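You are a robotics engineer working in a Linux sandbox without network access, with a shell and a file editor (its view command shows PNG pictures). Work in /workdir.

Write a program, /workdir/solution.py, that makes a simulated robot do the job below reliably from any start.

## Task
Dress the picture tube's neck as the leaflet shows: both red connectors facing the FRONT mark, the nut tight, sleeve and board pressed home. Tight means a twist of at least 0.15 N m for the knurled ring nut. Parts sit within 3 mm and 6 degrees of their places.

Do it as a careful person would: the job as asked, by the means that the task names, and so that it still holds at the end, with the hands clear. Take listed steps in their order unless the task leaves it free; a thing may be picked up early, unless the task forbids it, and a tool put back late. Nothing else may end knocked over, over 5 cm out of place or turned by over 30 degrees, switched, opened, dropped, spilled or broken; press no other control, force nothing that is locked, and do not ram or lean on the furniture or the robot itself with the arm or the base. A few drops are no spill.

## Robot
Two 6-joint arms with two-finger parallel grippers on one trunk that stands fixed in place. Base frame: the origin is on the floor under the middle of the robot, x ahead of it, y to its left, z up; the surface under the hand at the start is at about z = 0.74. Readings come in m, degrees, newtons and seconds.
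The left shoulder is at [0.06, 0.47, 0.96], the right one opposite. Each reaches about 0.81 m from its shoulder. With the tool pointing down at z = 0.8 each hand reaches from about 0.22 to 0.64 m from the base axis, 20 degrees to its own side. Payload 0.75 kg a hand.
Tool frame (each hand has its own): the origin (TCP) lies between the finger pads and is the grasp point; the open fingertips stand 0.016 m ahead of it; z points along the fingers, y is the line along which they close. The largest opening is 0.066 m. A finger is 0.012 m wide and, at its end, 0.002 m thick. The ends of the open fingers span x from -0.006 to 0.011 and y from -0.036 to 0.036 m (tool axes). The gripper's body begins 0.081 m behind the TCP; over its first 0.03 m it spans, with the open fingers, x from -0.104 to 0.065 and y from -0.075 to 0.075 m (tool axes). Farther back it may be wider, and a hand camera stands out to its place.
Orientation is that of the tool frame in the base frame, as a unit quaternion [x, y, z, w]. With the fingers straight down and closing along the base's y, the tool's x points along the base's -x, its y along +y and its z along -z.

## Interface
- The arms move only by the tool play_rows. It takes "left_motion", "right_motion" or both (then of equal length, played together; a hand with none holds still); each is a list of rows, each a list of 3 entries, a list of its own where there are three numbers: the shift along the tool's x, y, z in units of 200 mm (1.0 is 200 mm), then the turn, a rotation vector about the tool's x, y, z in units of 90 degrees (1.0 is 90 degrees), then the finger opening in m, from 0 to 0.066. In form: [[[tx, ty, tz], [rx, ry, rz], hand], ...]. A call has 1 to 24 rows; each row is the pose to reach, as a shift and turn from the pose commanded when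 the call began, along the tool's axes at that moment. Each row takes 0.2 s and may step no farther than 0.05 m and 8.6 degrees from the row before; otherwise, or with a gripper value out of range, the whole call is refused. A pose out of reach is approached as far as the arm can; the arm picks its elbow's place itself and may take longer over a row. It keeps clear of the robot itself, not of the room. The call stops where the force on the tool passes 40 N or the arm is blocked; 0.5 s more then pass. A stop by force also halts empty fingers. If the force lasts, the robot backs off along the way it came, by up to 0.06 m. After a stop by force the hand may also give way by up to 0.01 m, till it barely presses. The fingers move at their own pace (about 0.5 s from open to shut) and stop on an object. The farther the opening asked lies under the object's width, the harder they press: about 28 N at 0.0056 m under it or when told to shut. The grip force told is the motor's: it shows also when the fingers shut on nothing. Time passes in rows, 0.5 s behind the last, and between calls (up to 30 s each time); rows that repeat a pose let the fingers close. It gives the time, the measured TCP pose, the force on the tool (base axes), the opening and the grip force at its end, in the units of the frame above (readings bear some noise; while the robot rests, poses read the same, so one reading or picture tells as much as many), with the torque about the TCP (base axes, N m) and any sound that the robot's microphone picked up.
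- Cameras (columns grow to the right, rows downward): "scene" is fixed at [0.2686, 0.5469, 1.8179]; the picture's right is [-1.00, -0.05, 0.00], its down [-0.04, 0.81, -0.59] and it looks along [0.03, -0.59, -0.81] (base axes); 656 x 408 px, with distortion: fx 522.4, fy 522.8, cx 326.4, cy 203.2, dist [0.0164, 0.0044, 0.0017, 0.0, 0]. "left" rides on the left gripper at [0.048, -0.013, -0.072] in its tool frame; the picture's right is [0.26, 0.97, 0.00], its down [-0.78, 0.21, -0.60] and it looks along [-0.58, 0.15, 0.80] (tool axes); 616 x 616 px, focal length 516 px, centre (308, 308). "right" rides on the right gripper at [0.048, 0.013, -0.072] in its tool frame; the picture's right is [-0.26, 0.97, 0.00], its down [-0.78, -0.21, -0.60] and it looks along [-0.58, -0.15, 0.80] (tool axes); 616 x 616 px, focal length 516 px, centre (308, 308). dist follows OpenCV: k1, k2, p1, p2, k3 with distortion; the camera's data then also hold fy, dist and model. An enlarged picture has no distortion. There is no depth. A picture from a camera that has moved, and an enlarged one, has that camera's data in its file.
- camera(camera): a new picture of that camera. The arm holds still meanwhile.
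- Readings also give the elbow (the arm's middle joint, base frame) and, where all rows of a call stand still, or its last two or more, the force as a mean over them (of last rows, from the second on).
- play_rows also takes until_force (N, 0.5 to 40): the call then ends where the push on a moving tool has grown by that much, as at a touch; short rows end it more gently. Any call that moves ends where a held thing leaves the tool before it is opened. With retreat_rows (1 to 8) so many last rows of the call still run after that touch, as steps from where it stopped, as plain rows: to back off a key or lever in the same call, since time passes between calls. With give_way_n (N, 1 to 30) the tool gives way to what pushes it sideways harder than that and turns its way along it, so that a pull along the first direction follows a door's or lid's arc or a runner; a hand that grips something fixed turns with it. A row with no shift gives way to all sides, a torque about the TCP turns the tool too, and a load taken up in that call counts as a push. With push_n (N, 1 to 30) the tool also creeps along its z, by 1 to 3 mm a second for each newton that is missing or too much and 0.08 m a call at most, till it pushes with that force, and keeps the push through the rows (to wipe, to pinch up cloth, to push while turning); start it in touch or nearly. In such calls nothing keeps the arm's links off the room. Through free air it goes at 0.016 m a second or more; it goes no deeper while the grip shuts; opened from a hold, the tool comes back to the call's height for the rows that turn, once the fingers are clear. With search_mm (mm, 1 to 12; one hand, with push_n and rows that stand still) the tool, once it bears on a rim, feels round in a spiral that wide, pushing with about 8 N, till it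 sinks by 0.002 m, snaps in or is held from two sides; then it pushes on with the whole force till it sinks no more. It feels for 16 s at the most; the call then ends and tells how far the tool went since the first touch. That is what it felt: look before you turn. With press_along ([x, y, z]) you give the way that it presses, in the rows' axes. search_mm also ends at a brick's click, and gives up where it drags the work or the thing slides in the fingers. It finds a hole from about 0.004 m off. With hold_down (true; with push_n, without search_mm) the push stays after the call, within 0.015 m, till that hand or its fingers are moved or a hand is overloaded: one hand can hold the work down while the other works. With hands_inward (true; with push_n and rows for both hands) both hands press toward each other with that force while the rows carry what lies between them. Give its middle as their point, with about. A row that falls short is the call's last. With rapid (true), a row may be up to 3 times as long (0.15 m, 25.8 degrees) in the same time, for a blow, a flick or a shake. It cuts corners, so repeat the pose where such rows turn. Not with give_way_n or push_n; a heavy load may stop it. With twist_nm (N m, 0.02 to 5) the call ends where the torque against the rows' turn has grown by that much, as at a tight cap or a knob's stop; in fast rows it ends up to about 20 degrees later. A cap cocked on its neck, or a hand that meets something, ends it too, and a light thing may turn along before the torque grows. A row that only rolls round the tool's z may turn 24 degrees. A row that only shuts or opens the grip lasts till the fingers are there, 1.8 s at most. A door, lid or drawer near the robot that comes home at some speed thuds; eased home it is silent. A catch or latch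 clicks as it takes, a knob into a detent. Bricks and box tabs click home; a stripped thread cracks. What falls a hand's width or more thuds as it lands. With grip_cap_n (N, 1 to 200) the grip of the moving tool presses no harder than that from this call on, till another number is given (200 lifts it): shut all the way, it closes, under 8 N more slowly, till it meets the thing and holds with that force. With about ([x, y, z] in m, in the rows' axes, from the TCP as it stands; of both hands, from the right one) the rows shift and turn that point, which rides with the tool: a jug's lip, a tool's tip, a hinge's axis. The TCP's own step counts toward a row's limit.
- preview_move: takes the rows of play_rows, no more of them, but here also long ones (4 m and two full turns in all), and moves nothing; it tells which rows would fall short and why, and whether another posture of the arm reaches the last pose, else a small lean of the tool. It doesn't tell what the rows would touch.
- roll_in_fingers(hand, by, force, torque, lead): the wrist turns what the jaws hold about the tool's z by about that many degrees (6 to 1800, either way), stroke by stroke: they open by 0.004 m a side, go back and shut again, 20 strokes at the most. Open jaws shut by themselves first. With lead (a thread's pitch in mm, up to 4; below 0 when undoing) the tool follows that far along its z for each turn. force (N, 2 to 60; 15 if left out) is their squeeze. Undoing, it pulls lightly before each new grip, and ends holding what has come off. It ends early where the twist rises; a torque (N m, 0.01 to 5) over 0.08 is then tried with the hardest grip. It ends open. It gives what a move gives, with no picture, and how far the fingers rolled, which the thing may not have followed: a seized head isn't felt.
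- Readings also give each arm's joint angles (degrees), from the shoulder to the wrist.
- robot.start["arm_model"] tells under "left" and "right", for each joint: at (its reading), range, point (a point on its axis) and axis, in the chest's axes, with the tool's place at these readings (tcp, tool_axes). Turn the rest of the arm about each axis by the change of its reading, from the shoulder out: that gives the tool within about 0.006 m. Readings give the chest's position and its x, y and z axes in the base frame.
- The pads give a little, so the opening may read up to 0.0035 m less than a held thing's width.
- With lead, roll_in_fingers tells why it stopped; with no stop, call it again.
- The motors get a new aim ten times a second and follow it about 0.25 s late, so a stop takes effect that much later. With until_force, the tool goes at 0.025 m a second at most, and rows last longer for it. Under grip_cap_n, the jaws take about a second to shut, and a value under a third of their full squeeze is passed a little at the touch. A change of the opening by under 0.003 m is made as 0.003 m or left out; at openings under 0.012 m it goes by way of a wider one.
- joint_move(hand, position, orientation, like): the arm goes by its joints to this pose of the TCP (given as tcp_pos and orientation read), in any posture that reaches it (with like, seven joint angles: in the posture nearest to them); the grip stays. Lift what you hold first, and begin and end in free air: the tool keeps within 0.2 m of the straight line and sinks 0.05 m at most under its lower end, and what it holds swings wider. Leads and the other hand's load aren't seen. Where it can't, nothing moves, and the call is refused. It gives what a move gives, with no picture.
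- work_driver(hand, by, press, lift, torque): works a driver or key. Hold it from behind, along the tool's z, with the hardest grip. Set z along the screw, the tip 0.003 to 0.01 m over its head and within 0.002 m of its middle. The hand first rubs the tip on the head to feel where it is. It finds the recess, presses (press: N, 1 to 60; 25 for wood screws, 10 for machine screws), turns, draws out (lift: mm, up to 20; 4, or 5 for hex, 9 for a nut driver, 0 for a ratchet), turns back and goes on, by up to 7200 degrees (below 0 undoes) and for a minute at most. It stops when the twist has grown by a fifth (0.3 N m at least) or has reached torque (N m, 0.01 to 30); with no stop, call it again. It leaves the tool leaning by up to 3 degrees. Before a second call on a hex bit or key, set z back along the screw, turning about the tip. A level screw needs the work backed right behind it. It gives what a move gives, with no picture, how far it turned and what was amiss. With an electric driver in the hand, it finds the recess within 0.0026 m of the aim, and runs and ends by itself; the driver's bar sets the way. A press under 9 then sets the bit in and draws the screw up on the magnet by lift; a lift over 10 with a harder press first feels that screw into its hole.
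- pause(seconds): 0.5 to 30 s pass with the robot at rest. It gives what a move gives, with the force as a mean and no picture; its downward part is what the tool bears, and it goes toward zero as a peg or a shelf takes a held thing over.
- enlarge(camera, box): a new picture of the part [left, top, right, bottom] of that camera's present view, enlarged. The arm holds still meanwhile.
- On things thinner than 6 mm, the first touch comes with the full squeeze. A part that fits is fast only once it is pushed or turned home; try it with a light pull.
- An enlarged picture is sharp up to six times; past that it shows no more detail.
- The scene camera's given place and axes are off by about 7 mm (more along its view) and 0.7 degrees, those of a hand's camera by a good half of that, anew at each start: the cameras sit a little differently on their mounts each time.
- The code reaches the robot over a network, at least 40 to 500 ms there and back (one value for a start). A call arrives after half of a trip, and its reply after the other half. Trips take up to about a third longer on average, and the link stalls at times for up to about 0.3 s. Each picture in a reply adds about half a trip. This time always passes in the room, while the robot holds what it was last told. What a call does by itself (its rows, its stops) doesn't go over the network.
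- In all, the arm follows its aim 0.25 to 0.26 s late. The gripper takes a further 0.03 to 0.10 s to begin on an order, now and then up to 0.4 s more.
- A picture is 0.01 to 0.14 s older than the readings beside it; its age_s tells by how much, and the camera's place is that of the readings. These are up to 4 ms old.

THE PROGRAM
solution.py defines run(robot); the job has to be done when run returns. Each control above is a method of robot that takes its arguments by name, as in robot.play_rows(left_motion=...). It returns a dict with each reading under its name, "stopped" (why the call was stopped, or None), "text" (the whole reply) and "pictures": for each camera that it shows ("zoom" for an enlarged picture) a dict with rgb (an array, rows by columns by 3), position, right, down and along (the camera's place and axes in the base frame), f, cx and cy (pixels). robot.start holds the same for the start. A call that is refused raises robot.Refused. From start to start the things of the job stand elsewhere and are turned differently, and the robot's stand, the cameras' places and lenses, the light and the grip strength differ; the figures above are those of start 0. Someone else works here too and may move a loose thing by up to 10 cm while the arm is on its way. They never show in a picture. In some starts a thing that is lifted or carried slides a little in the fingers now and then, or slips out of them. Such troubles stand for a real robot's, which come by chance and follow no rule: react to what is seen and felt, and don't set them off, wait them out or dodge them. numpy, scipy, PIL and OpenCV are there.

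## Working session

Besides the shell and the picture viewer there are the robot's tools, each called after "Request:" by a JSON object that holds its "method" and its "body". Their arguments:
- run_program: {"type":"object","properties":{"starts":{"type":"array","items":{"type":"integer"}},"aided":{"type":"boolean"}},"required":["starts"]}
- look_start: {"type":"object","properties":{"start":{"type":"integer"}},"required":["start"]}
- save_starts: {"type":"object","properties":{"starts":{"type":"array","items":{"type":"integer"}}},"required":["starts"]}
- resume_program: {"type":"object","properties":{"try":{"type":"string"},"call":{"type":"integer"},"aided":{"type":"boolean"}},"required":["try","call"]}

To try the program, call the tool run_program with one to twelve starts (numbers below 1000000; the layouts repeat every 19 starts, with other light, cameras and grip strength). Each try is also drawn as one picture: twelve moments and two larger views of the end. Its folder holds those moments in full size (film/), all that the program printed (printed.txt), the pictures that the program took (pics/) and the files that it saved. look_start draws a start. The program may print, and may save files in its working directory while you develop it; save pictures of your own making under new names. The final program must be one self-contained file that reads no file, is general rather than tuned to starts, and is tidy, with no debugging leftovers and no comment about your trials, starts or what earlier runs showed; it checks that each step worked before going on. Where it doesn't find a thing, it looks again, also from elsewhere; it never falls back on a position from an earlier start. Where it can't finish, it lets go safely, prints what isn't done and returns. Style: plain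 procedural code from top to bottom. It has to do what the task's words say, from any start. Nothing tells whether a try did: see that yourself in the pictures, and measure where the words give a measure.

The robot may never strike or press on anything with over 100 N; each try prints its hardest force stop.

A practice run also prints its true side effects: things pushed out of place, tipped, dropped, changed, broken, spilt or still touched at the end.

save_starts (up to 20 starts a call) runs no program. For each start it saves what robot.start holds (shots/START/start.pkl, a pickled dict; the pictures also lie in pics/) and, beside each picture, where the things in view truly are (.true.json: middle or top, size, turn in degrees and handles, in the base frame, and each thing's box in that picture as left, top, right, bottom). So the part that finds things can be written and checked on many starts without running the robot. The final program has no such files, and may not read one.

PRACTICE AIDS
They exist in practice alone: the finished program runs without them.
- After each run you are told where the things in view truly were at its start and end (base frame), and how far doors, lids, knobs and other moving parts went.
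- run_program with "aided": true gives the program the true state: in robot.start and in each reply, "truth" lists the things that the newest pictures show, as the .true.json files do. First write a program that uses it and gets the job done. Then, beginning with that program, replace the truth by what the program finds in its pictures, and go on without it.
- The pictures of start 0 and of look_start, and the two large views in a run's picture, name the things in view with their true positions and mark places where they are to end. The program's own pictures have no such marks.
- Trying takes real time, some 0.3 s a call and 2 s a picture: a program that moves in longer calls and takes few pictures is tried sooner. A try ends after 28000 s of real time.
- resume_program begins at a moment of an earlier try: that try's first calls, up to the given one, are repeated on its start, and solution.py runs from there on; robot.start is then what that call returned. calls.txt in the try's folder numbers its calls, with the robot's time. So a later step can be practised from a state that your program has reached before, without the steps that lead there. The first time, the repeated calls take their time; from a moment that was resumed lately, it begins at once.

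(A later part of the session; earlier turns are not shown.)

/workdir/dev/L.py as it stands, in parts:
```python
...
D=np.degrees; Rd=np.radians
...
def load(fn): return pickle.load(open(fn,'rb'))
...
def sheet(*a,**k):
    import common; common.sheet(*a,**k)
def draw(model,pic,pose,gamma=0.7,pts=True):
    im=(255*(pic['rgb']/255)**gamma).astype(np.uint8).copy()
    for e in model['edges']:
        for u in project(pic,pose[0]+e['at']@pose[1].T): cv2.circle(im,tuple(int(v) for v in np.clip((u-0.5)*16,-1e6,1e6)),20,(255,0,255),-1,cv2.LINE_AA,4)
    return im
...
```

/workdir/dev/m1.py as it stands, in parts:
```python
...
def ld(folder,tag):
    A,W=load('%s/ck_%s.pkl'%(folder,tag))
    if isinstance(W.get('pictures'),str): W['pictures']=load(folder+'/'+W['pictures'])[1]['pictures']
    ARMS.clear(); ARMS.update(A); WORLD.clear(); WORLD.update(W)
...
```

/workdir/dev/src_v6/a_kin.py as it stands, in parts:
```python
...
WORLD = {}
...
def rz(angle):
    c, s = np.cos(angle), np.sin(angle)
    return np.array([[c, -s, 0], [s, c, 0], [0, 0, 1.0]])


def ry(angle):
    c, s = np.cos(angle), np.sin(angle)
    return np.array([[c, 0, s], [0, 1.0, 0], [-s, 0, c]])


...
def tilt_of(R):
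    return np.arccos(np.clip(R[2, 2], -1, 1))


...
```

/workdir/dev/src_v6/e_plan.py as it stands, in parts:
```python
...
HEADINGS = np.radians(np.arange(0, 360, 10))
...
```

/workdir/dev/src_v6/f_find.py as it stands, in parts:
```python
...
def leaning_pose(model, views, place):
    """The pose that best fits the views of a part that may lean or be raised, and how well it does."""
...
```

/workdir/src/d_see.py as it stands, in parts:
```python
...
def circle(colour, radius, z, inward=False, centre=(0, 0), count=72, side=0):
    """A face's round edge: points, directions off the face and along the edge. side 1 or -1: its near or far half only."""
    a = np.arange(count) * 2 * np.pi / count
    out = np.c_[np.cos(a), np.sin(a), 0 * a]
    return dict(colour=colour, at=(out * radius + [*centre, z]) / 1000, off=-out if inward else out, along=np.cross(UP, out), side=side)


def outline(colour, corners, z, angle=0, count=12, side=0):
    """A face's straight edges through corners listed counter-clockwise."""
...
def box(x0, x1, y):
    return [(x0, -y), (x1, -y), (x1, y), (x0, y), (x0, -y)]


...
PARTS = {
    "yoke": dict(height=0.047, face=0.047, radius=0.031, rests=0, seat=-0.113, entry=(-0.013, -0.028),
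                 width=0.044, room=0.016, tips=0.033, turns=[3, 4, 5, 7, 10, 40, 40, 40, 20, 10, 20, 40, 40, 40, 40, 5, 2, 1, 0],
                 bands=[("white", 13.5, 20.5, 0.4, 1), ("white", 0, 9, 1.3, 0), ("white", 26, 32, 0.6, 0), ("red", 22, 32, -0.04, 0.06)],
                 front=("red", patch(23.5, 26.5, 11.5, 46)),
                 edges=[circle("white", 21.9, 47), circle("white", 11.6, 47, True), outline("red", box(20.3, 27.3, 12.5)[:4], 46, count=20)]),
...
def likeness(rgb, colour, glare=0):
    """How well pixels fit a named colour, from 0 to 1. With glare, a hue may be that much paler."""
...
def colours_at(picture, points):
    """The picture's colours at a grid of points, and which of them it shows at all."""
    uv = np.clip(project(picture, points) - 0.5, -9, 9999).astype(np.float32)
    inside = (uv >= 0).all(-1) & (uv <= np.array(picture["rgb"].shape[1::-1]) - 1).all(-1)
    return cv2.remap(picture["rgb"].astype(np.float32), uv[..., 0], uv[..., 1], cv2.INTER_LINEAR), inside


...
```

View /workdir/pics/a.png

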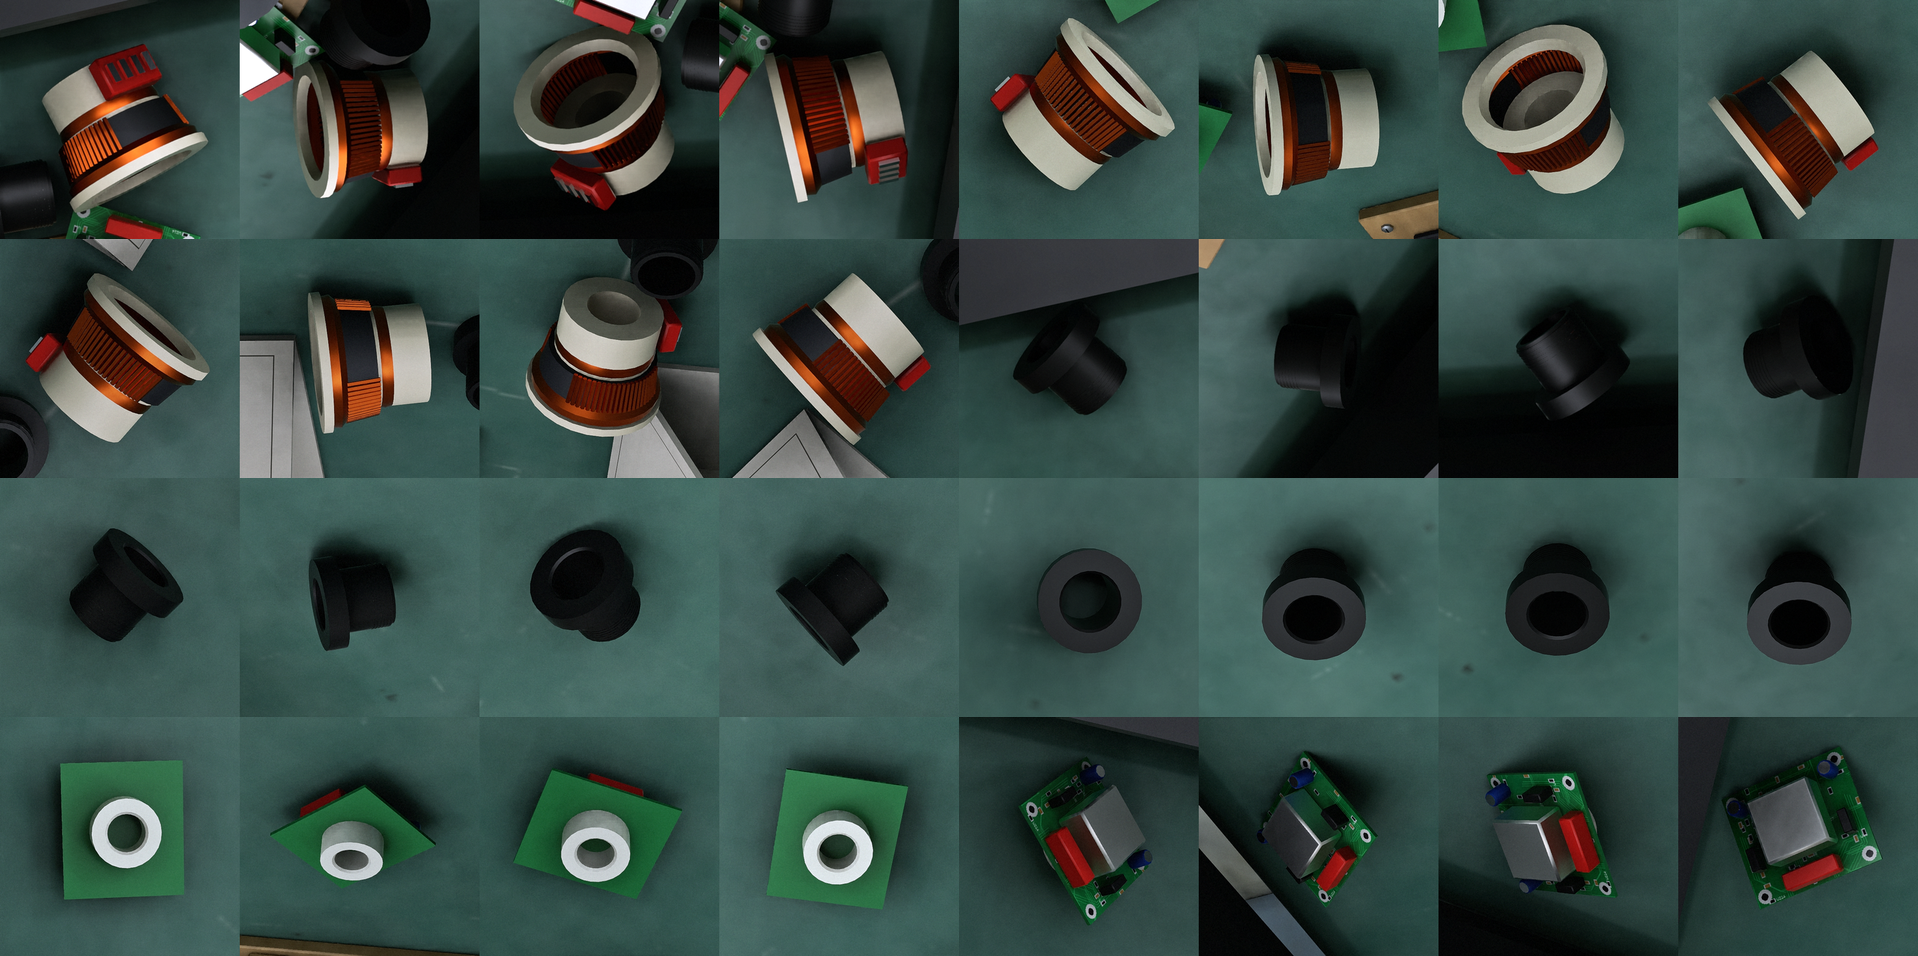

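```bash
cd /workdir && cat > dev/m2.py <<'EOF'
import sys; sys.path.insert(0,'/workdir/dev')
from L import *
from m1 import ld
SOLIDS={"yoke":dict(slabs=[(0,8,0,0,30),(8,16,0,0,26.5),(16,24,0,0,24.5),(24,47,0,0,22)],falls=[(101,0.0305)]),
 "sleeve":dict(slabs=[(0,10,0,0,20.5),(10,32,0,0,14)],falls=[(107,0.0225),(180,0.032)]),
 "board":dict(slabs=[(0,11,0,0,12.5),(10,15,25,28,0),(13,28,13,13,0)],falls=[(180,0.028)])}
def fallen_pose(name,pictures,middle,span,cell):
    model=SOLIDS[name]; h=PARTS[name]['height']
    xs,ys=(np.arange(-s-0.045,s+0.045,cell) for s in np.broadcast_to(span,2))
    levels=np.arange(0.005,0.062,0.005); steps=np.arange(-round(0.042/cell),round(0.042/cell)+1)*cell
    filled=[]
    for z in levels:
        grid=np.r_[middle[:2],WORLD['table']]+np.stack(np.broadcast_arrays(xs[:,None],ys,z),-1)
        filled.append(np.exp(-1.5*sum(likeness(colours_at(p,grid)[0],'mat') for p in pictures)).astype(np.float32))
    around=np.stack(np.broadcast_arrays(steps[:,None],steps,levels[:,None,None]),-1); out=[]
    for tilt,z0 in model['falls']+[(0,0)]:
        best=(-9,)
        for a in HEADINGS:
            R=rz(a)@ry(np.radians(tilt)); foot=np.r_[-h/2*R[:2,2],z0]
            x,y,z=np.moveaxis((around-foot)@R*1000,-1,0)
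            gap=np.min([np.maximum(np.abs(z-(z0_+z1)/2)-(z1-z0_)/2,np.hypot(np.maximum(abs(x)-hx,0),np.maximum(abs(y)-hy,0))-r) for z0_,z1,hx,hy,r in model['slabs']],0)
            inside,shell=gap<=0,(gap>1)&(gap<7)
            kernel=(inside/inside.sum()-shell/shell.sum()).astype(np.float32)
            m=len(steps)//2; score=sum(cv2.filter2D(f,-1,k) for f,k in zip(filled,kernel))[m:-m,m:-m]
            i,j=np.unravel_index(score.argmax(),score.shape)
            if score[i,j]>best[0]: best=(score[i,j],tilt,(np.r_[middle[:2],WORLD['table']]+[xs[i+m],ys[j+m],0]+foot,R))
        out.append(best)
    return out
if __name__=='__main__':
  import glob,re
  ims=[]
  for fn in sorted(glob.glob('/workdir/runs/049_*/views_*.pkl')):
    f,name=re.match(r'(.*)/views_(.*).pkl',fn).groups(); ld(f,'down_'+name); v=load(fn); place=WORLD['loose'][name][0]
    (p,R),agree=leaning_pose(PARTS[name],v,place); t0=time.time()
    o=fallen_pose(name,v,place,0.015,0.0015)
    print(f[-6:],name,'leaning agree %.2f tilt %.0f z %.3f'%(agree,D(tilt_of(R)),p[2]-WORLD['table']),[(round(float(s),2),t,((q[0]+PARTS[name]['height']/2*q[1][:,2]-place)[:2]*1000).round(0).tolist()) for s,t,q in o],'%.1fs'%(time.time()-t0))
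    s,t,q=max(o,key=lambda b:b[0])
    m=dict(edges=[circle('x',r,z) if r else outline('x',box(-hx,hx,hy),z) for a,b,hx,hy,r in SOLIDS[name]['slabs'] for z in (a,b)])
    ims+=[draw(m,pic,q) for pic in v]
  sheet(ims,'/workdir/pics/a.png',8,0.38)
EOF
python3 dev/m2.py
```

```text
start0 sleeve leaning agree 0.11 tilt 15 z -0.002 [(0.48, 107, [6.0, -1.0]), (0.41, 180, [8.0, -1.0]), (0.41, 0, [8.0, -3.0])] 1.1s
start0 yoke leaning agree 0.11 tilt 21 z -0.013 [(0.48, 101, [2.0, -1.0]), (0.39, 0, [3.0, -4.0])] 0.8s
start1 board leaning agree 0.09 tilt 4 z -0.013 [(0.42, 180, [-10.0, -15.0]), (0.44, 0, [-1.0, -3.0])] 0.7s
start1 sleeve leaning agree 0.16 tilt 22 z 0.006 [(0.76, 107, [-1.0, -1.0]), (0.52, 180, [0.0, -1.0]), (0.58, 0, [-3.0, -1.0])] 1.1s
start1 yoke leaning agree 0.12 tilt 25 z -0.013 [(0.65, 101, [-1.0, -1.0]), (0.49, 0, [2.0, -4.0])] 0.8s
start2 sleeve leaning agree 0.18 tilt 6 z 0.022 [(0.57, 107, [-1.0, 3.0]), (0.62, 180, [-1.0, 2.0]), (0.42, 0, [2.0, -3.0])] 1.1s
start3 board leaning agree 0.49 tilt 47 z 0.010 [(0.35, 180, [2.0, -7.0]), (0.32, 0, [0.0, -1.0])] 0.8s
start3 yoke leaning agree 0.14 tilt 23 z -0.002 [(0.61, 101, [-1.0, 5.0]), (0.43, 0, [3.0, 3.0])] 0.8s
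```

View /workdir/pics/a.png

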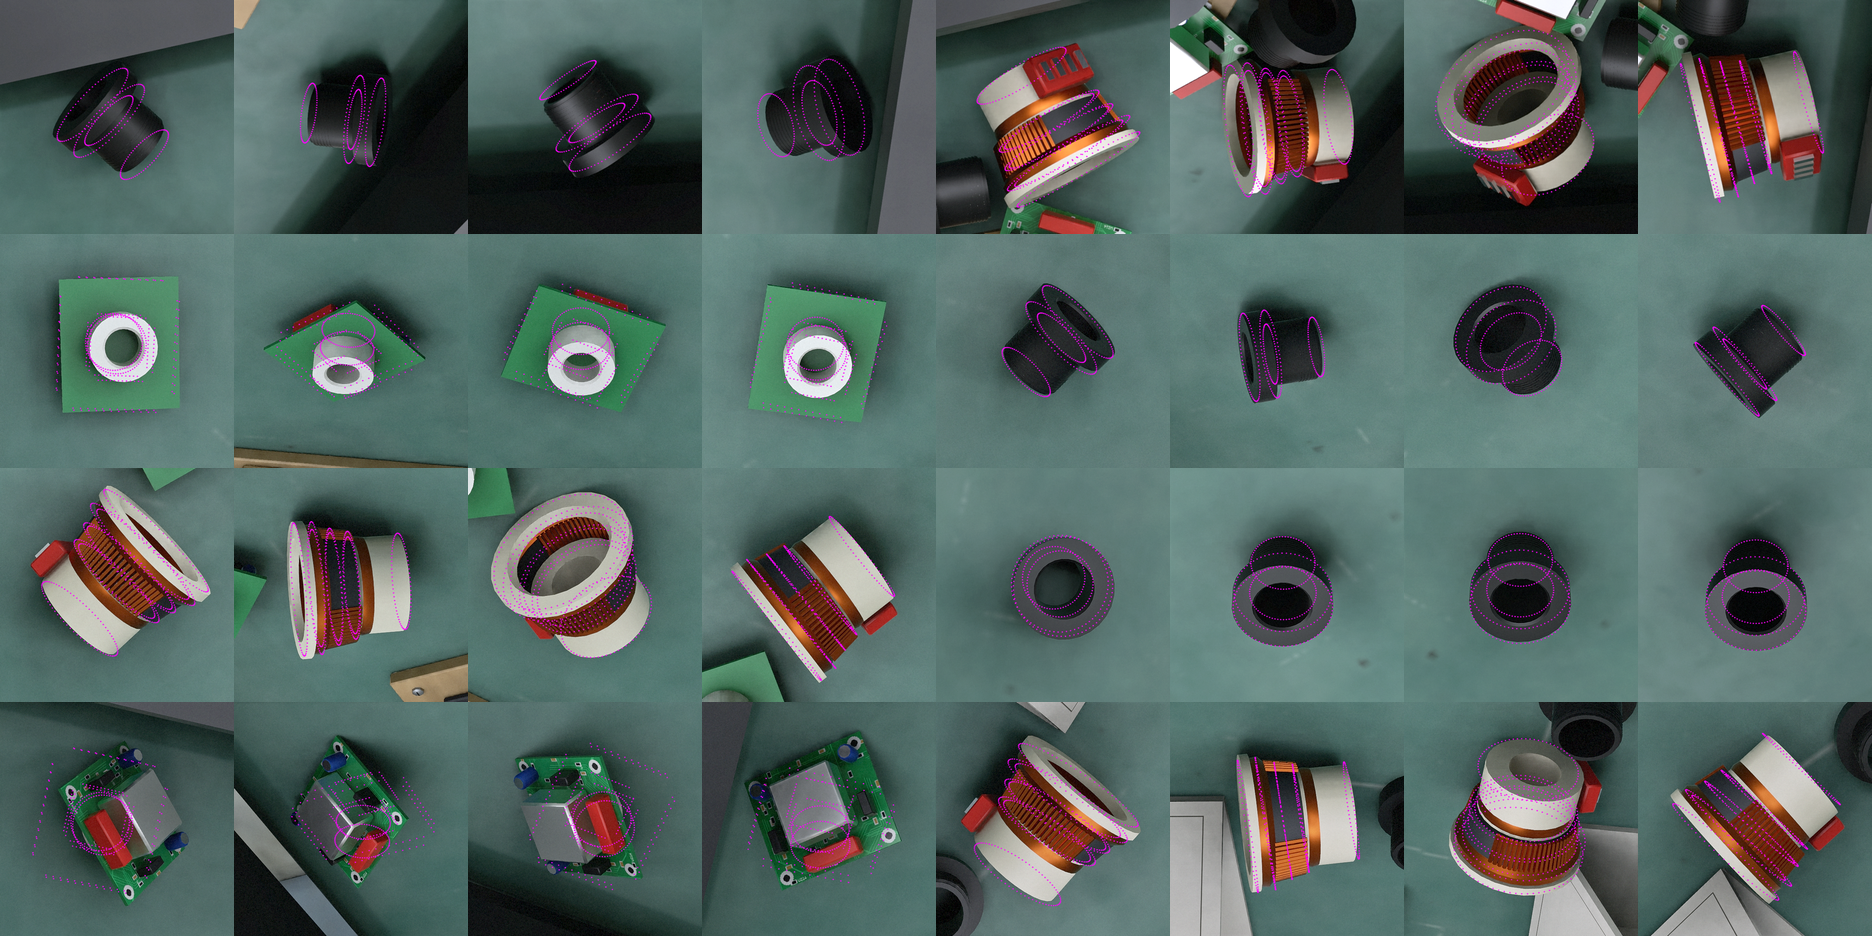

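```bash
cd /workdir && ls && ls dev src && wc -l src/* dev/clean_v6.py && diff -r src dev/src_v6
```

```text
dev
last.sh
log.sh
pics
runs
shots
solution.py
src
start0
dev:
L.py
__pycache__
build.py
callof.sh
ck_board.pkl
ck_nut.pkl
clean_v6.py
common.py
core0.py
data.py
e1.py
e2.py
ev.py
exp.py
explib.py
held.pkl
kin.py
m1.py
m2.py
meas.py
mot0.py
neck.pkl
rows0.pkl
rows1.pkl
sab.py
sfm.py
src_v1
src_v2
src_v3
src_v4
src_v5
src_v6
sub.py
sum.py
t1.py
t10.py
t2.py
t3.py
t4.py
t5.py
t6.py
t7.py
t8.py
t9.py
u1.py
u10.py
u11.py
u12.py
u2.py
u3.py
u4.py
u5.py
u6.py
u7.py
u8.py
u9.py
v1.py
v2.py
v3.py
v4.py
v5.py
v6.py
w19.pkl
w20.pkl
w21.pkl
w22.pkl
w23.pkl
w24.pkl
w26.pkl
w27.pkl
w28.pkl
w29.pkl
w30.pkl
w31.pkl
w32.pkl
w33.pkl
w34.pkl
w35.pkl
w36.pkl
x1.py
x2.py
x3.py
x4.py
x5.py
x6.py
y1.py
y2.py
z1.py
z10.py
z11.py
z12.py
z13.py
z14.py
z15.py
z16.py
z17.py
z2.py
z3.py
z4.py
z5.py
z6.py
z7.py
z8.py
z9.py

src:
a_kin.py
b_move.py
c_cal.py
d_see.py
e_plan.py
f_find.py
g_do.py
h_job.py
   142 src/a_kin.py
   149 src/b_move.py
   102 src/c_cal.py
   254 src/d_see.py
   209 src/e_plan.py
   174 src/f_find.py
   185 src/g_do.py
   271 src/h_job.py
  1458 dev/clean_v6.py
  2944 total
diff -r src/d_see.py dev/src_v6/d_see.py
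34c34
<                 width=0.044, room=0.016, tips=0.0007, turns=[3, 4, 5, 7] + [np.inf] * 5 + [45] + [np.inf] * 5 + [6, 2, 1, 0],
---
>                 width=0.044, room=0.016, tips=0.0007, turns=[3, 4, 5, 7] + [np.inf] * 11 + [6, 2, 1, 0],
```

```bash
cd /workdir && cat src/a_kin.py src/b_move.py src/c_cal.py
```

```text
import itertools

import cv2
import numpy as np
from scipy.linalg import block_diag
from scipy.spatial.transform import Rotation

UP = np.array([0.0, 0.0, 1.0])
HANDS = ("right", "left")
WIDE_OPEN = 0.066
REACH = 0.597
MAT = np.float32([59, 90, 85])

ARMS = {}
WORLD = {}


# ---------------------------------------------------------------- geometry and the arm's kinematics

def turn(vector):
    return Rotation.from_rotvec(vector).as_matrix()


def turn_of(matrix):
    return Rotation.from_matrix(matrix).as_rotvec()


def rz(angle):
    c, s = np.cos(angle), np.sin(angle)
    return np.array([[c, -s, 0], [s, c, 0], [0, 0, 1.0]])


def ry(angle):
    c, s = np.cos(angle), np.sin(angle)
    return np.array([[c, 0, s], [0, 1.0, 0], [-s, 0, c]])


def wrap(angle):
    return (angle + np.pi) % (2 * np.pi) - np.pi


def norm(vector):
    return np.linalg.norm(vector, axis=-1)


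def yaw_of(R):
    return np.arctan2(R[1, 0], R[0, 0])


def relative(frame, pose):
    return (pose[0] - frame[0]) @ frame[1], frame[1].T @ pose[1]


def placed(frame, pose):
    return frame[0] + frame[1] @ pose[0], frame[1] @ pose[1]


def upright(p, yaw=0.0):
    return p, rz(yaw)


def tilt_of(R):
    return np.arccos(np.clip(R[2, 2], -1, 1))


def nearest_turn(matrix):
    u, _, v = np.linalg.svd(matrix)
    return u @ v


def pointing(heading, lean):
    """Tool axes with the fingers down, the camera facing the heading and the fingertips leaning that way."""
    return rz(heading) @ ry(np.pi - lean)


def make_arm(start, hand):
    model, picture = start["arm_model"][hand], start["pictures"][hand]
    points = np.array(model["point"])
    side = 1.0 if hand == "right" else -1.0
    gaze = np.array([[-0.2560 * side, -0.7755, -0.5771], [0.9667, -0.2055 * side, -0.1527 * side], [0, -0.5969, 0.8023]])
    return dict(name=hand, side=side, shoulder=points[1] + np.round(start["chest position"], 3),
                upper=norm(points[3] - points[1]), fore=norm(points[5] - points[3]), hand=norm(model["tcp"] - points[5]),
                eye=np.array([0.0483, 0.01285 * side, -0.072]), gaze=nearest_turn(gaze), focal=picture["f"],
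                size=picture["rgb"].shape[0], error=np.zeros(15), drift=np.zeros(3), slack=np.zeros(6), grip=WIDE_OPEN,
                gains=np.ones(3), knows_neck=False, load=None)


def forward(arm, q):
    """TCP, tool axes, and each joint's axis and pivot."""
    waist = rz(q[0])
    upper = waist @ ry(q[1])
    fore = upper @ ry(q[2])
    rolled = fore @ rz(q[3])
    tool = rolled @ ry(q[4]) @ rz(q[5])
    elbow = arm["shoulder"] + arm["upper"] * upper[:, 2]
    wrist = elbow + arm["fore"] * fore[:, 2]
    axes = np.array([UP, waist[:, 1], waist[:, 1], fore[:, 2], rolled[:, 1], tool[:, 2]])
    pivots = np.array([arm["shoulder"], arm["shoulder"], elbow, wrist, wrist, wrist])
    return wrist + arm["hand"] * tool[:, 2], tool, axes, pivots


def inverse(arm, p, R):
    w = p - arm["hand"] * R[:, 2] - arm["shoulder"]
    a, b = arm["upper"], arm["fore"]
    waist = np.arctan2(w[1], w[0])
    elbow = np.arccos(min(1.0, (w @ w - a * a - b * b) / (2 * a * b)))
    shoulder = np.arctan2(np.hypot(w[0], w[1]), w[2]) - np.arctan2(b * np.sin(elbow), a + b * np.cos(elbow))
    M = (rz(waist) @ ry(shoulder + elbow)).T @ R
    return np.array([waist, shoulder, elbow, np.arctan2(M[1, 2], M[0, 2]),
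                     np.arccos(np.clip(M[2, 2], -1, 1)), np.arctan2(M[2, 1], -M[2, 0])])


def as_true(arm, p, R):
    """Where the tool is when it reads (p, R). arm["error"]: joint offsets, camera shift, camera turn, base shift."""
    p, R = forward(arm, inverse(arm, p, R) + arm["error"][:6])[:2]
    return p + arm["error"][12:], R


def as_read(arm, p, R):
    return forward(arm, inverse(arm, p - arm["error"][12:], R) - arm["error"][:6])[:2]


def camera_pose(arm, q):
    """The hand camera's place and axes at the read joint angles, and how they depend on arm["error"]."""
    error = arm["error"]
    p, R, axes, pivots = forward(arm, q + error[:6])
    eye = p + R @ (arm["eye"] + error[6:9])
    slope = np.zeros((6, 15))
    slope[:3, :6], slope[3:, :6] = np.cross(axes, eye - pivots).T, axes.T
    slope[:3, 6:9], slope[3:, 9:12], slope[:3, 12:] = R, R, np.eye(3)
    return eye + error[12:], R @ turn(error[9:12]) @ arm["gaze"], slope


def within_reach(arm, p, R, reach=REACH + 0.004):
    """R, leant as little as it takes for the wrist to reach."""
    for _ in range(80):
        w = p - arm["hand"] * R[:, 2] - arm["shoulder"] - arm["error"][12:]
        if norm(w) <= reach:
            break
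        axis = np.cross(R[:, 2], w)
        R = turn(axis / norm(axis) * 0.015) @ R
    return R


# ---------------------------------------------------------------- moving and taking pictures

def note(reply):
    for hand, arm in ARMS.items():
        if hand + "_tcp_pos" in reply:
            arm["read"] = np.array(reply[hand + "_tcp_pos"]), Rotation.from_quat(reply[hand + "_orientation"]).as_matrix()
            arm["opening"] = reply[hand + "_opening"]
            arm["force"], arm["torque"] = np.array(reply[hand + "_ft_force"]), np.array(reply[hand + "_torque"])
    WORLD["snapped"] |= "snap" in str(reply.get("heard"))
    say("HEARD", reply.get("heard"), reply.get("stopped"), reply.get("time")) if reply.get("heard") or reply.get("stopped") else None
    return reply


def where(arm):
    return as_true(arm, arm["read"][0] + arm["drift"], arm["read"][1])


def play_of(arm):
    """How far each joint's aim must lead before friction lets it follow. The shoulder's grows with its load."""
    p, R = arm["read"]
    return np.radians([0.08, 0.24 + norm((p - arm["hand"] * R[:, 2] - arm["shoulder"])[:2]), 0.17, 0.1, 0.15, 0.05])


def play(arm, poses, **options):
    """Command the tool through poses (as read), in rows short enough to be accepted. A nearly straight elbow gets
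    more rows, as its jerks would read as large forces."""
    path, (p, R) = [], arm["aim"]
    for goal_p, goal_R in poses:
        w, bends = turn_of(goal_R @ R.T), (inverse(arm, p, R)[2], inverse(arm, goal_p, goal_R)[2])
        n = int(np.ceil(max(1, norm(w) / 0.145, norm(goal_p - p) / 0.048, np.ptp(bends) / (0.15 * min(bends) + 0.01))))
        path += [(p + (goal_p - p) * k / n, turn(w * k / n) @ R) for k in range(1, n + 1)]
        p, R = goal_p, goal_R
    for first in range(0, len(path), 24):
        (p0, R0), part = arm["aim"], path[first:first + 24]
        rows = [[(R0.T @ (p - p0) / 0.2).tolist(), (turn_of(R0.T @ R) / (np.pi / 2)).tolist(), float(arm["grip"])]
                for p, R in part]
        reply = note(WORLD["robot"].play_rows(**{arm["name"] + "_motion": rows}, **options))
        joints = [inverse(arm, *pose) for pose in [arm["aim"]] + part]
        for change in wrap(np.diff(joints, axis=0)):
            arm["slack"] = np.clip(arm["slack"] + change, -play_of(arm), play_of(arm))
        arm["aim"] = arm["read"] if reply["stopped"] else part[-1]
        if reply["stopped"]:
            break
    return reply


def line(arm, a, b, step):
    """Poses along the straight line from a to b, turning the way that keeps the wrist off its stop."""
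    qa, qb = (inverse(arm, p, within_reach(arm, p, R)) for p, R in (a, b))
    yaw = (qb[0] - qa[0]) - (qb[5] - qa[5])
    w = turn_of(rz(-yaw) @ b[1] @ a[1].T)
    n = int(max(1, np.ceil(norm(b[0] - a[0]) / step), np.ceil((abs(yaw) + norm(w)) / 0.12)))
    return [(a[0] + (b[0] - a[0]) * k / n, rz(yaw * k / n) @ turn(w * k / n) @ a[1]) for k in range(1, n + 1)]


def move(arm, *goals, step=0.035, rest=1):
    """Go through the true poses in straight lines."""
    poses, last = [], as_true(arm, *arm["aim"])
    for goal in goals:
        poses += [as_read(arm, p, within_reach(arm, p, R)) for p, R in line(arm, last, goal, step)]
        last = goal
    stopped = play(arm, poses + poses[-1:] * rest)["stopped"]
    if stopped:
        raise LookupError(f"the {arm['name']} arm was stopped: {stopped}")


def tinted(rgb, gains):
    return np.clip(rgb * gains + 0.5, 0, 255).astype(np.uint8)


def balance(pictures):
    """Scale each camera's colours so that the mat, which fills most of its pictures, looks as in white light."""
    for arm in ARMS.values():
        own = [picture for picture in pictures if picture["arm"] is arm]
        pixels = np.concatenate([picture["rgb"][::4, ::4].reshape(-1, 3) for picture in own])
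        arm["gains"] = MAT / np.median(pixels[(pixels[:, 0] < 0.92 * pixels[:, 1]) & (pixels[:, 1] > 30)], 0)
        for picture in own:
            picture["rgb"] = tinted(picture["rgb"], arm["gains"])


def picture_of(arm, reply):
    picture = next(iter(reply["pictures"].values()))
    R = nearest_turn(np.stack([picture["right"], picture["down"], picture["along"]], 1)) @ arm["gaze"].T
    joints = inverse(arm, np.array(picture["position"]) - R @ arm["eye"], R)
    eye, axes, _ = camera_pose(arm, joints)
    arm["drift"] = forward(arm, joints)[0] - arm["read"][0]
    TRUTH[0] = reply.get("truth")  # dev
    return dict(arm=arm, joints=joints, eye=eye, axes=axes, rgb=tinted(picture["rgb"], arm["gains"]), f=picture["f"],
                centre=np.array([picture["cx"], picture["cy"]]), tool=as_true(arm, *forward(arm, joints)[:2]))


def photograph(arm):
    return picture_of(arm, WORLD["robot"].camera(camera=arm["name"]))


def close_up(arm, point, radius):
    """An enlarged picture of what lies within the radius of the point."""
    eye, axes, _ = camera_pose(arm, inverse(arm, *arm["read"]))
    seen, middle = (point - eye) @ axes, arm["size"] // 2
    half = int(np.clip(radius / max(seen[2], 0.02) * arm["focal"], middle / 6 + 1, middle))
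    u, v = (int(c) for c in np.clip(seen[:2] / max(seen[2], 0.02) * arm["focal"] + middle, half, 2 * middle - half))
    return picture_of(arm, WORLD["robot"].enlarge(camera=arm["name"], box=[u - half, v - half, u + half, v + half]))


def project(picture, points):
    seen = (points - picture["eye"]) @ picture["axes"]
    return seen[..., :2] / np.maximum(seen[..., 2:], 1e-3) * picture["f"] + picture["centre"]


def survey_pose(arm, x, inward, z, heading, lean):
    p = np.array([x, arm["shoulder"][1] + arm["side"] * inward, z])
    return p, pointing(np.radians(heading) * arm["side"], np.radians(lean))


def park(arm):
    pose = survey_pose(arm, 0.28, -0.02, 1.10, 0, 0)
    if norm(as_true(arm, *arm["aim"])[0] - pose[0]) > 0.01:
        move(arm, pose)


SURVEY = np.array([(0.28, 0.00, 1.13, 15, -15), (0.28, 0.01, 1.15, 75, -15), (0.32, -0.08, 1.16, 85, -20), (0.45, 0.04, 1.16, 110, -20),
                   (0.40, 0.01, 1.15, 65, -10), (0.31, 0.18, 1.13, 80, -20), (0.27, 0.22, 1.06, 35, 20), (0.23, 0.19, 1.14, 10, -15),
                   (0.22, 0.35, 1.15, 10, -5), (0.27, 0.38, 1.06, -20, 15), (0.35, 0.21, 1.16, -55, -25)])
OTHER_SURVEY = SURVEY + (0.04, 0, -0.01, -30, 5)


def survey(poses):
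    """Pictures of the table from both hands."""
    pictures = []
    for arm in ARMS.values():
        park(arm)
    for arm in ARMS.values():
        for pose in poses:
            move(arm, survey_pose(arm, *pose), rest=2)
            pictures.append(photograph(arm))
        park(arm)
    return pictures


def begin(robot):
    WORLD.clear()
    WORLD.update(robot=robot, snapped=False, done=[], loose={}, pegs={})
    for hand in HANDS:
        ARMS[hand] = make_arm(robot.start, hand)
    note(robot.start)
    for arm in ARMS.values():
        arm["aim"] = arm["read"]


# ---------------------------------------------------------------- calibrating both arms from their own pictures

def landmarks(pictures):
    """Rows of (picture, landmark, u, v) for the marks that three or more pictures share."""
    sift, matcher, parent = cv2.SIFT_create(1500, contrastThreshold=0.015, enable_precise_upscale=True), cv2.BFMatcher(), {}

    def root(key):
        while parent.setdefault(key, key) != key:
            key = parent[key]
        return key

    for picture in pictures:
        if "spots" not in picture:
            spots, looks = sift.detectAndCompute(cv2.cvtColor(picture["rgb"], cv2.COLOR_RGB2GRAY), None)
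            picture["spots"] = (np.array([s.pt for s in spots]).reshape(-1, 2) + 0.5 - picture["centre"]) / picture["f"]
            picture["looks"] = np.sqrt(looks / looks.sum(1, keepdims=True)) if len(spots) > 15 else None
            picture["matches"] = {}
    for (i, a), (j, b) in itertools.combinations(enumerate(pictures), 2):
        if j not in a["matches"]:
            a["matches"][j] = []
            if a["looks"] is None or b["looks"] is None:
                continue
            pairs = np.array([(m.queryIdx, m.trainIdx) for m, n in matcher.knnMatch(a["looks"], b["looks"], k=2)
                              if m.distance < 0.75 * n.distance], int).reshape(-1, 2)
            pairs = pairs[norm(a["spots"][pairs[:, 0]] - b["spots"][pairs[:, 1]]) > 2 / a["f"]]
            if len(pairs) >= 14:
                agree = cv2.findEssentialMat(a["spots"][pairs[:, 0]], b["spots"][pairs[:, 1]], np.eye(3), cv2.RANSAC, 0.999, 1 / a["f"])[1]
                if agree is not None and agree.sum() >= 13:
                    a["matches"][j] = pairs[agree.ravel() > 0].tolist()
        for m, n in a["matches"][j]:
            parent[root((i, m))] = root((j, n))
    groups = {}
    for key in list(parent):
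        groups.setdefault(root(key), []).append(key)
    shared = [g for g in groups.values() if len(g) >= 3 and len({i for i, _ in g}) == len(g)]
    return np.array([(i, k, *pictures[i]["spots"][m]) for k, g in enumerate(shared) for i, m in g]).reshape(-1, 4)


def summed(index, values, count):
    total = np.zeros((count,) + values.shape[1:])
    np.add.at(total, index, values)
    return total


def calibrate(pictures):
    """Bundle adjustment of each arm's errors. Returns the landmarks' places."""
    rows, n, focal = landmarks(pictures), len(pictures), pictures[0]["f"]
    if len(rows) < 150:
        raise RuntimeError("the cameras see too little to calibrate the arms")
    spread = np.r_[np.radians([0.5, 0.5, 0.5, 4, 4, 4]), [0.004] * 3, np.radians([0.4] * 3), [0.004] * 3]
    prior = np.r_[spread, spread, np.tile([0.0002] * 3 + [np.radians(0.03)] * 3, n)] ** -2
    x = np.r_[ARMS[HANDS[0]]["error"], ARMS[HANDS[1]]["error"], np.zeros(6 * n)]

    def cameras():
        chain = np.c_[np.zeros((6 * n, 30)), np.eye(6 * n)]
        for k, hand in enumerate(HANDS):
            ARMS[hand]["error"] = x[15 * k:15 * k + 15].copy()
        for i, picture in enumerate(pictures):
            k, own = HANDS.index(picture["arm"]["name"]), x[30 + 6 * i:36 + 6 * i]
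            eye, axes, chain[6 * i:6 * i + 6, 15 * k:15 * k + 15] = camera_pose(picture["arm"], picture["joints"])
            picture["eye"], picture["axes"] = eye + own[:3], turn(own[3:]) @ axes
        return np.array([p["eye"] for p in pictures]), np.array([p["axes"] for p in pictures]), chain

    eyes, axes, chain = cameras()
    for gate, scale in ((90, 15), (30, 5), (10, 2), (3, 0.6), (1.2, 0.3)):
        view, mark, uv = rows[:, 0].astype(int), rows[:, 1].astype(int), rows[:, 2:]
        rays = np.einsum("nij,nj->ni", axes[view], np.c_[uv, np.ones(len(uv))])
        across = np.eye(3) - np.einsum("ni,nj->nij", rays, rays) / norm(rays)[:, None, None] ** 2
        A = summed(mark, across, mark[-1] + 1)
        points = np.linalg.solve(A + 1e-9 * np.eye(3), summed(mark, across @ eyes[view][..., None], len(A)))[..., 0]
        seen = np.einsum("ni,nij->nj", points[mark] - eyes[view], axes[view])
        good = (np.linalg.eigvalsh(A)[:, 0] > 0.01) & (np.abs(points[:, 2] - 0.85) < 0.25)
        good = good[mark] & (seen[:, 2] > 0.03) & (norm(seen[:, :2] / seen[:, 2:] - uv) * focal < gate)
        good &= np.bincount(mark, good)[mark] >= 3
        kept, mark = np.unique(mark[good], return_inverse=True)
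        view, uv, points = view[good], uv[good], points[kept]
        if len(points) < 30:
            raise RuntimeError("the pictures do not agree well enough to calibrate the arms")
        for _ in range(6):
            d = points[mark] - eyes[view]
            seen = np.einsum("ni,nij->nj", d, axes[view])
            miss = (seen[:, :2] / seen[:, 2:] - uv) * focal
            weight = (scale ** 2 + norm(miss) ** 2) ** -0.5
            lens = np.concatenate([np.broadcast_to(np.eye(2), (len(d), 2, 2)), -(seen[:, :2] / seen[:, 2:])[..., None]], 2)
            by_point = lens @ axes[view].transpose(0, 2, 1) * (focal * weight / seen[:, 2])[:, None, None]
            J = np.concatenate([-by_point, np.cross(by_point, d[:, None]), by_point, (miss * weight[:, None])[..., None]], 2)
            H = J.transpose(0, 2, 1) @ J
            of_view, of_point = summed(view, H, n), summed(mark, H, len(points))
            mixed = np.zeros((n, 6, len(points), 3))
            mixed[view, :, mark] = H[:, :6, 6:9]
            mixed = mixed.reshape(6 * n, len(points), 3)
            loose = np.linalg.inv(of_point[:, 6:9, 6:9] + 1e-3 * np.eye(3))
            spent = np.einsum("api,pij->apj", mixed, loose).reshape(6 * n, -1)
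            reduced = block_diag(*of_view[:, :6, :6]) - spent @ mixed.reshape(6 * n, -1).T
            pull = of_view[:, :6, 9].ravel() - spent @ of_point[:, 6:9, 9].ravel()
            step = -np.linalg.solve(chain.T @ reduced @ chain + np.diag(prior), chain.T @ pull + prior * x)
            points -= np.einsum("pij,pj->pi", loose, of_point[:, 6:9, 9] + np.einsum("api,a->pi", mixed, chain @ step))
            x += step
            eyes, axes, chain = cameras()
    return points
```

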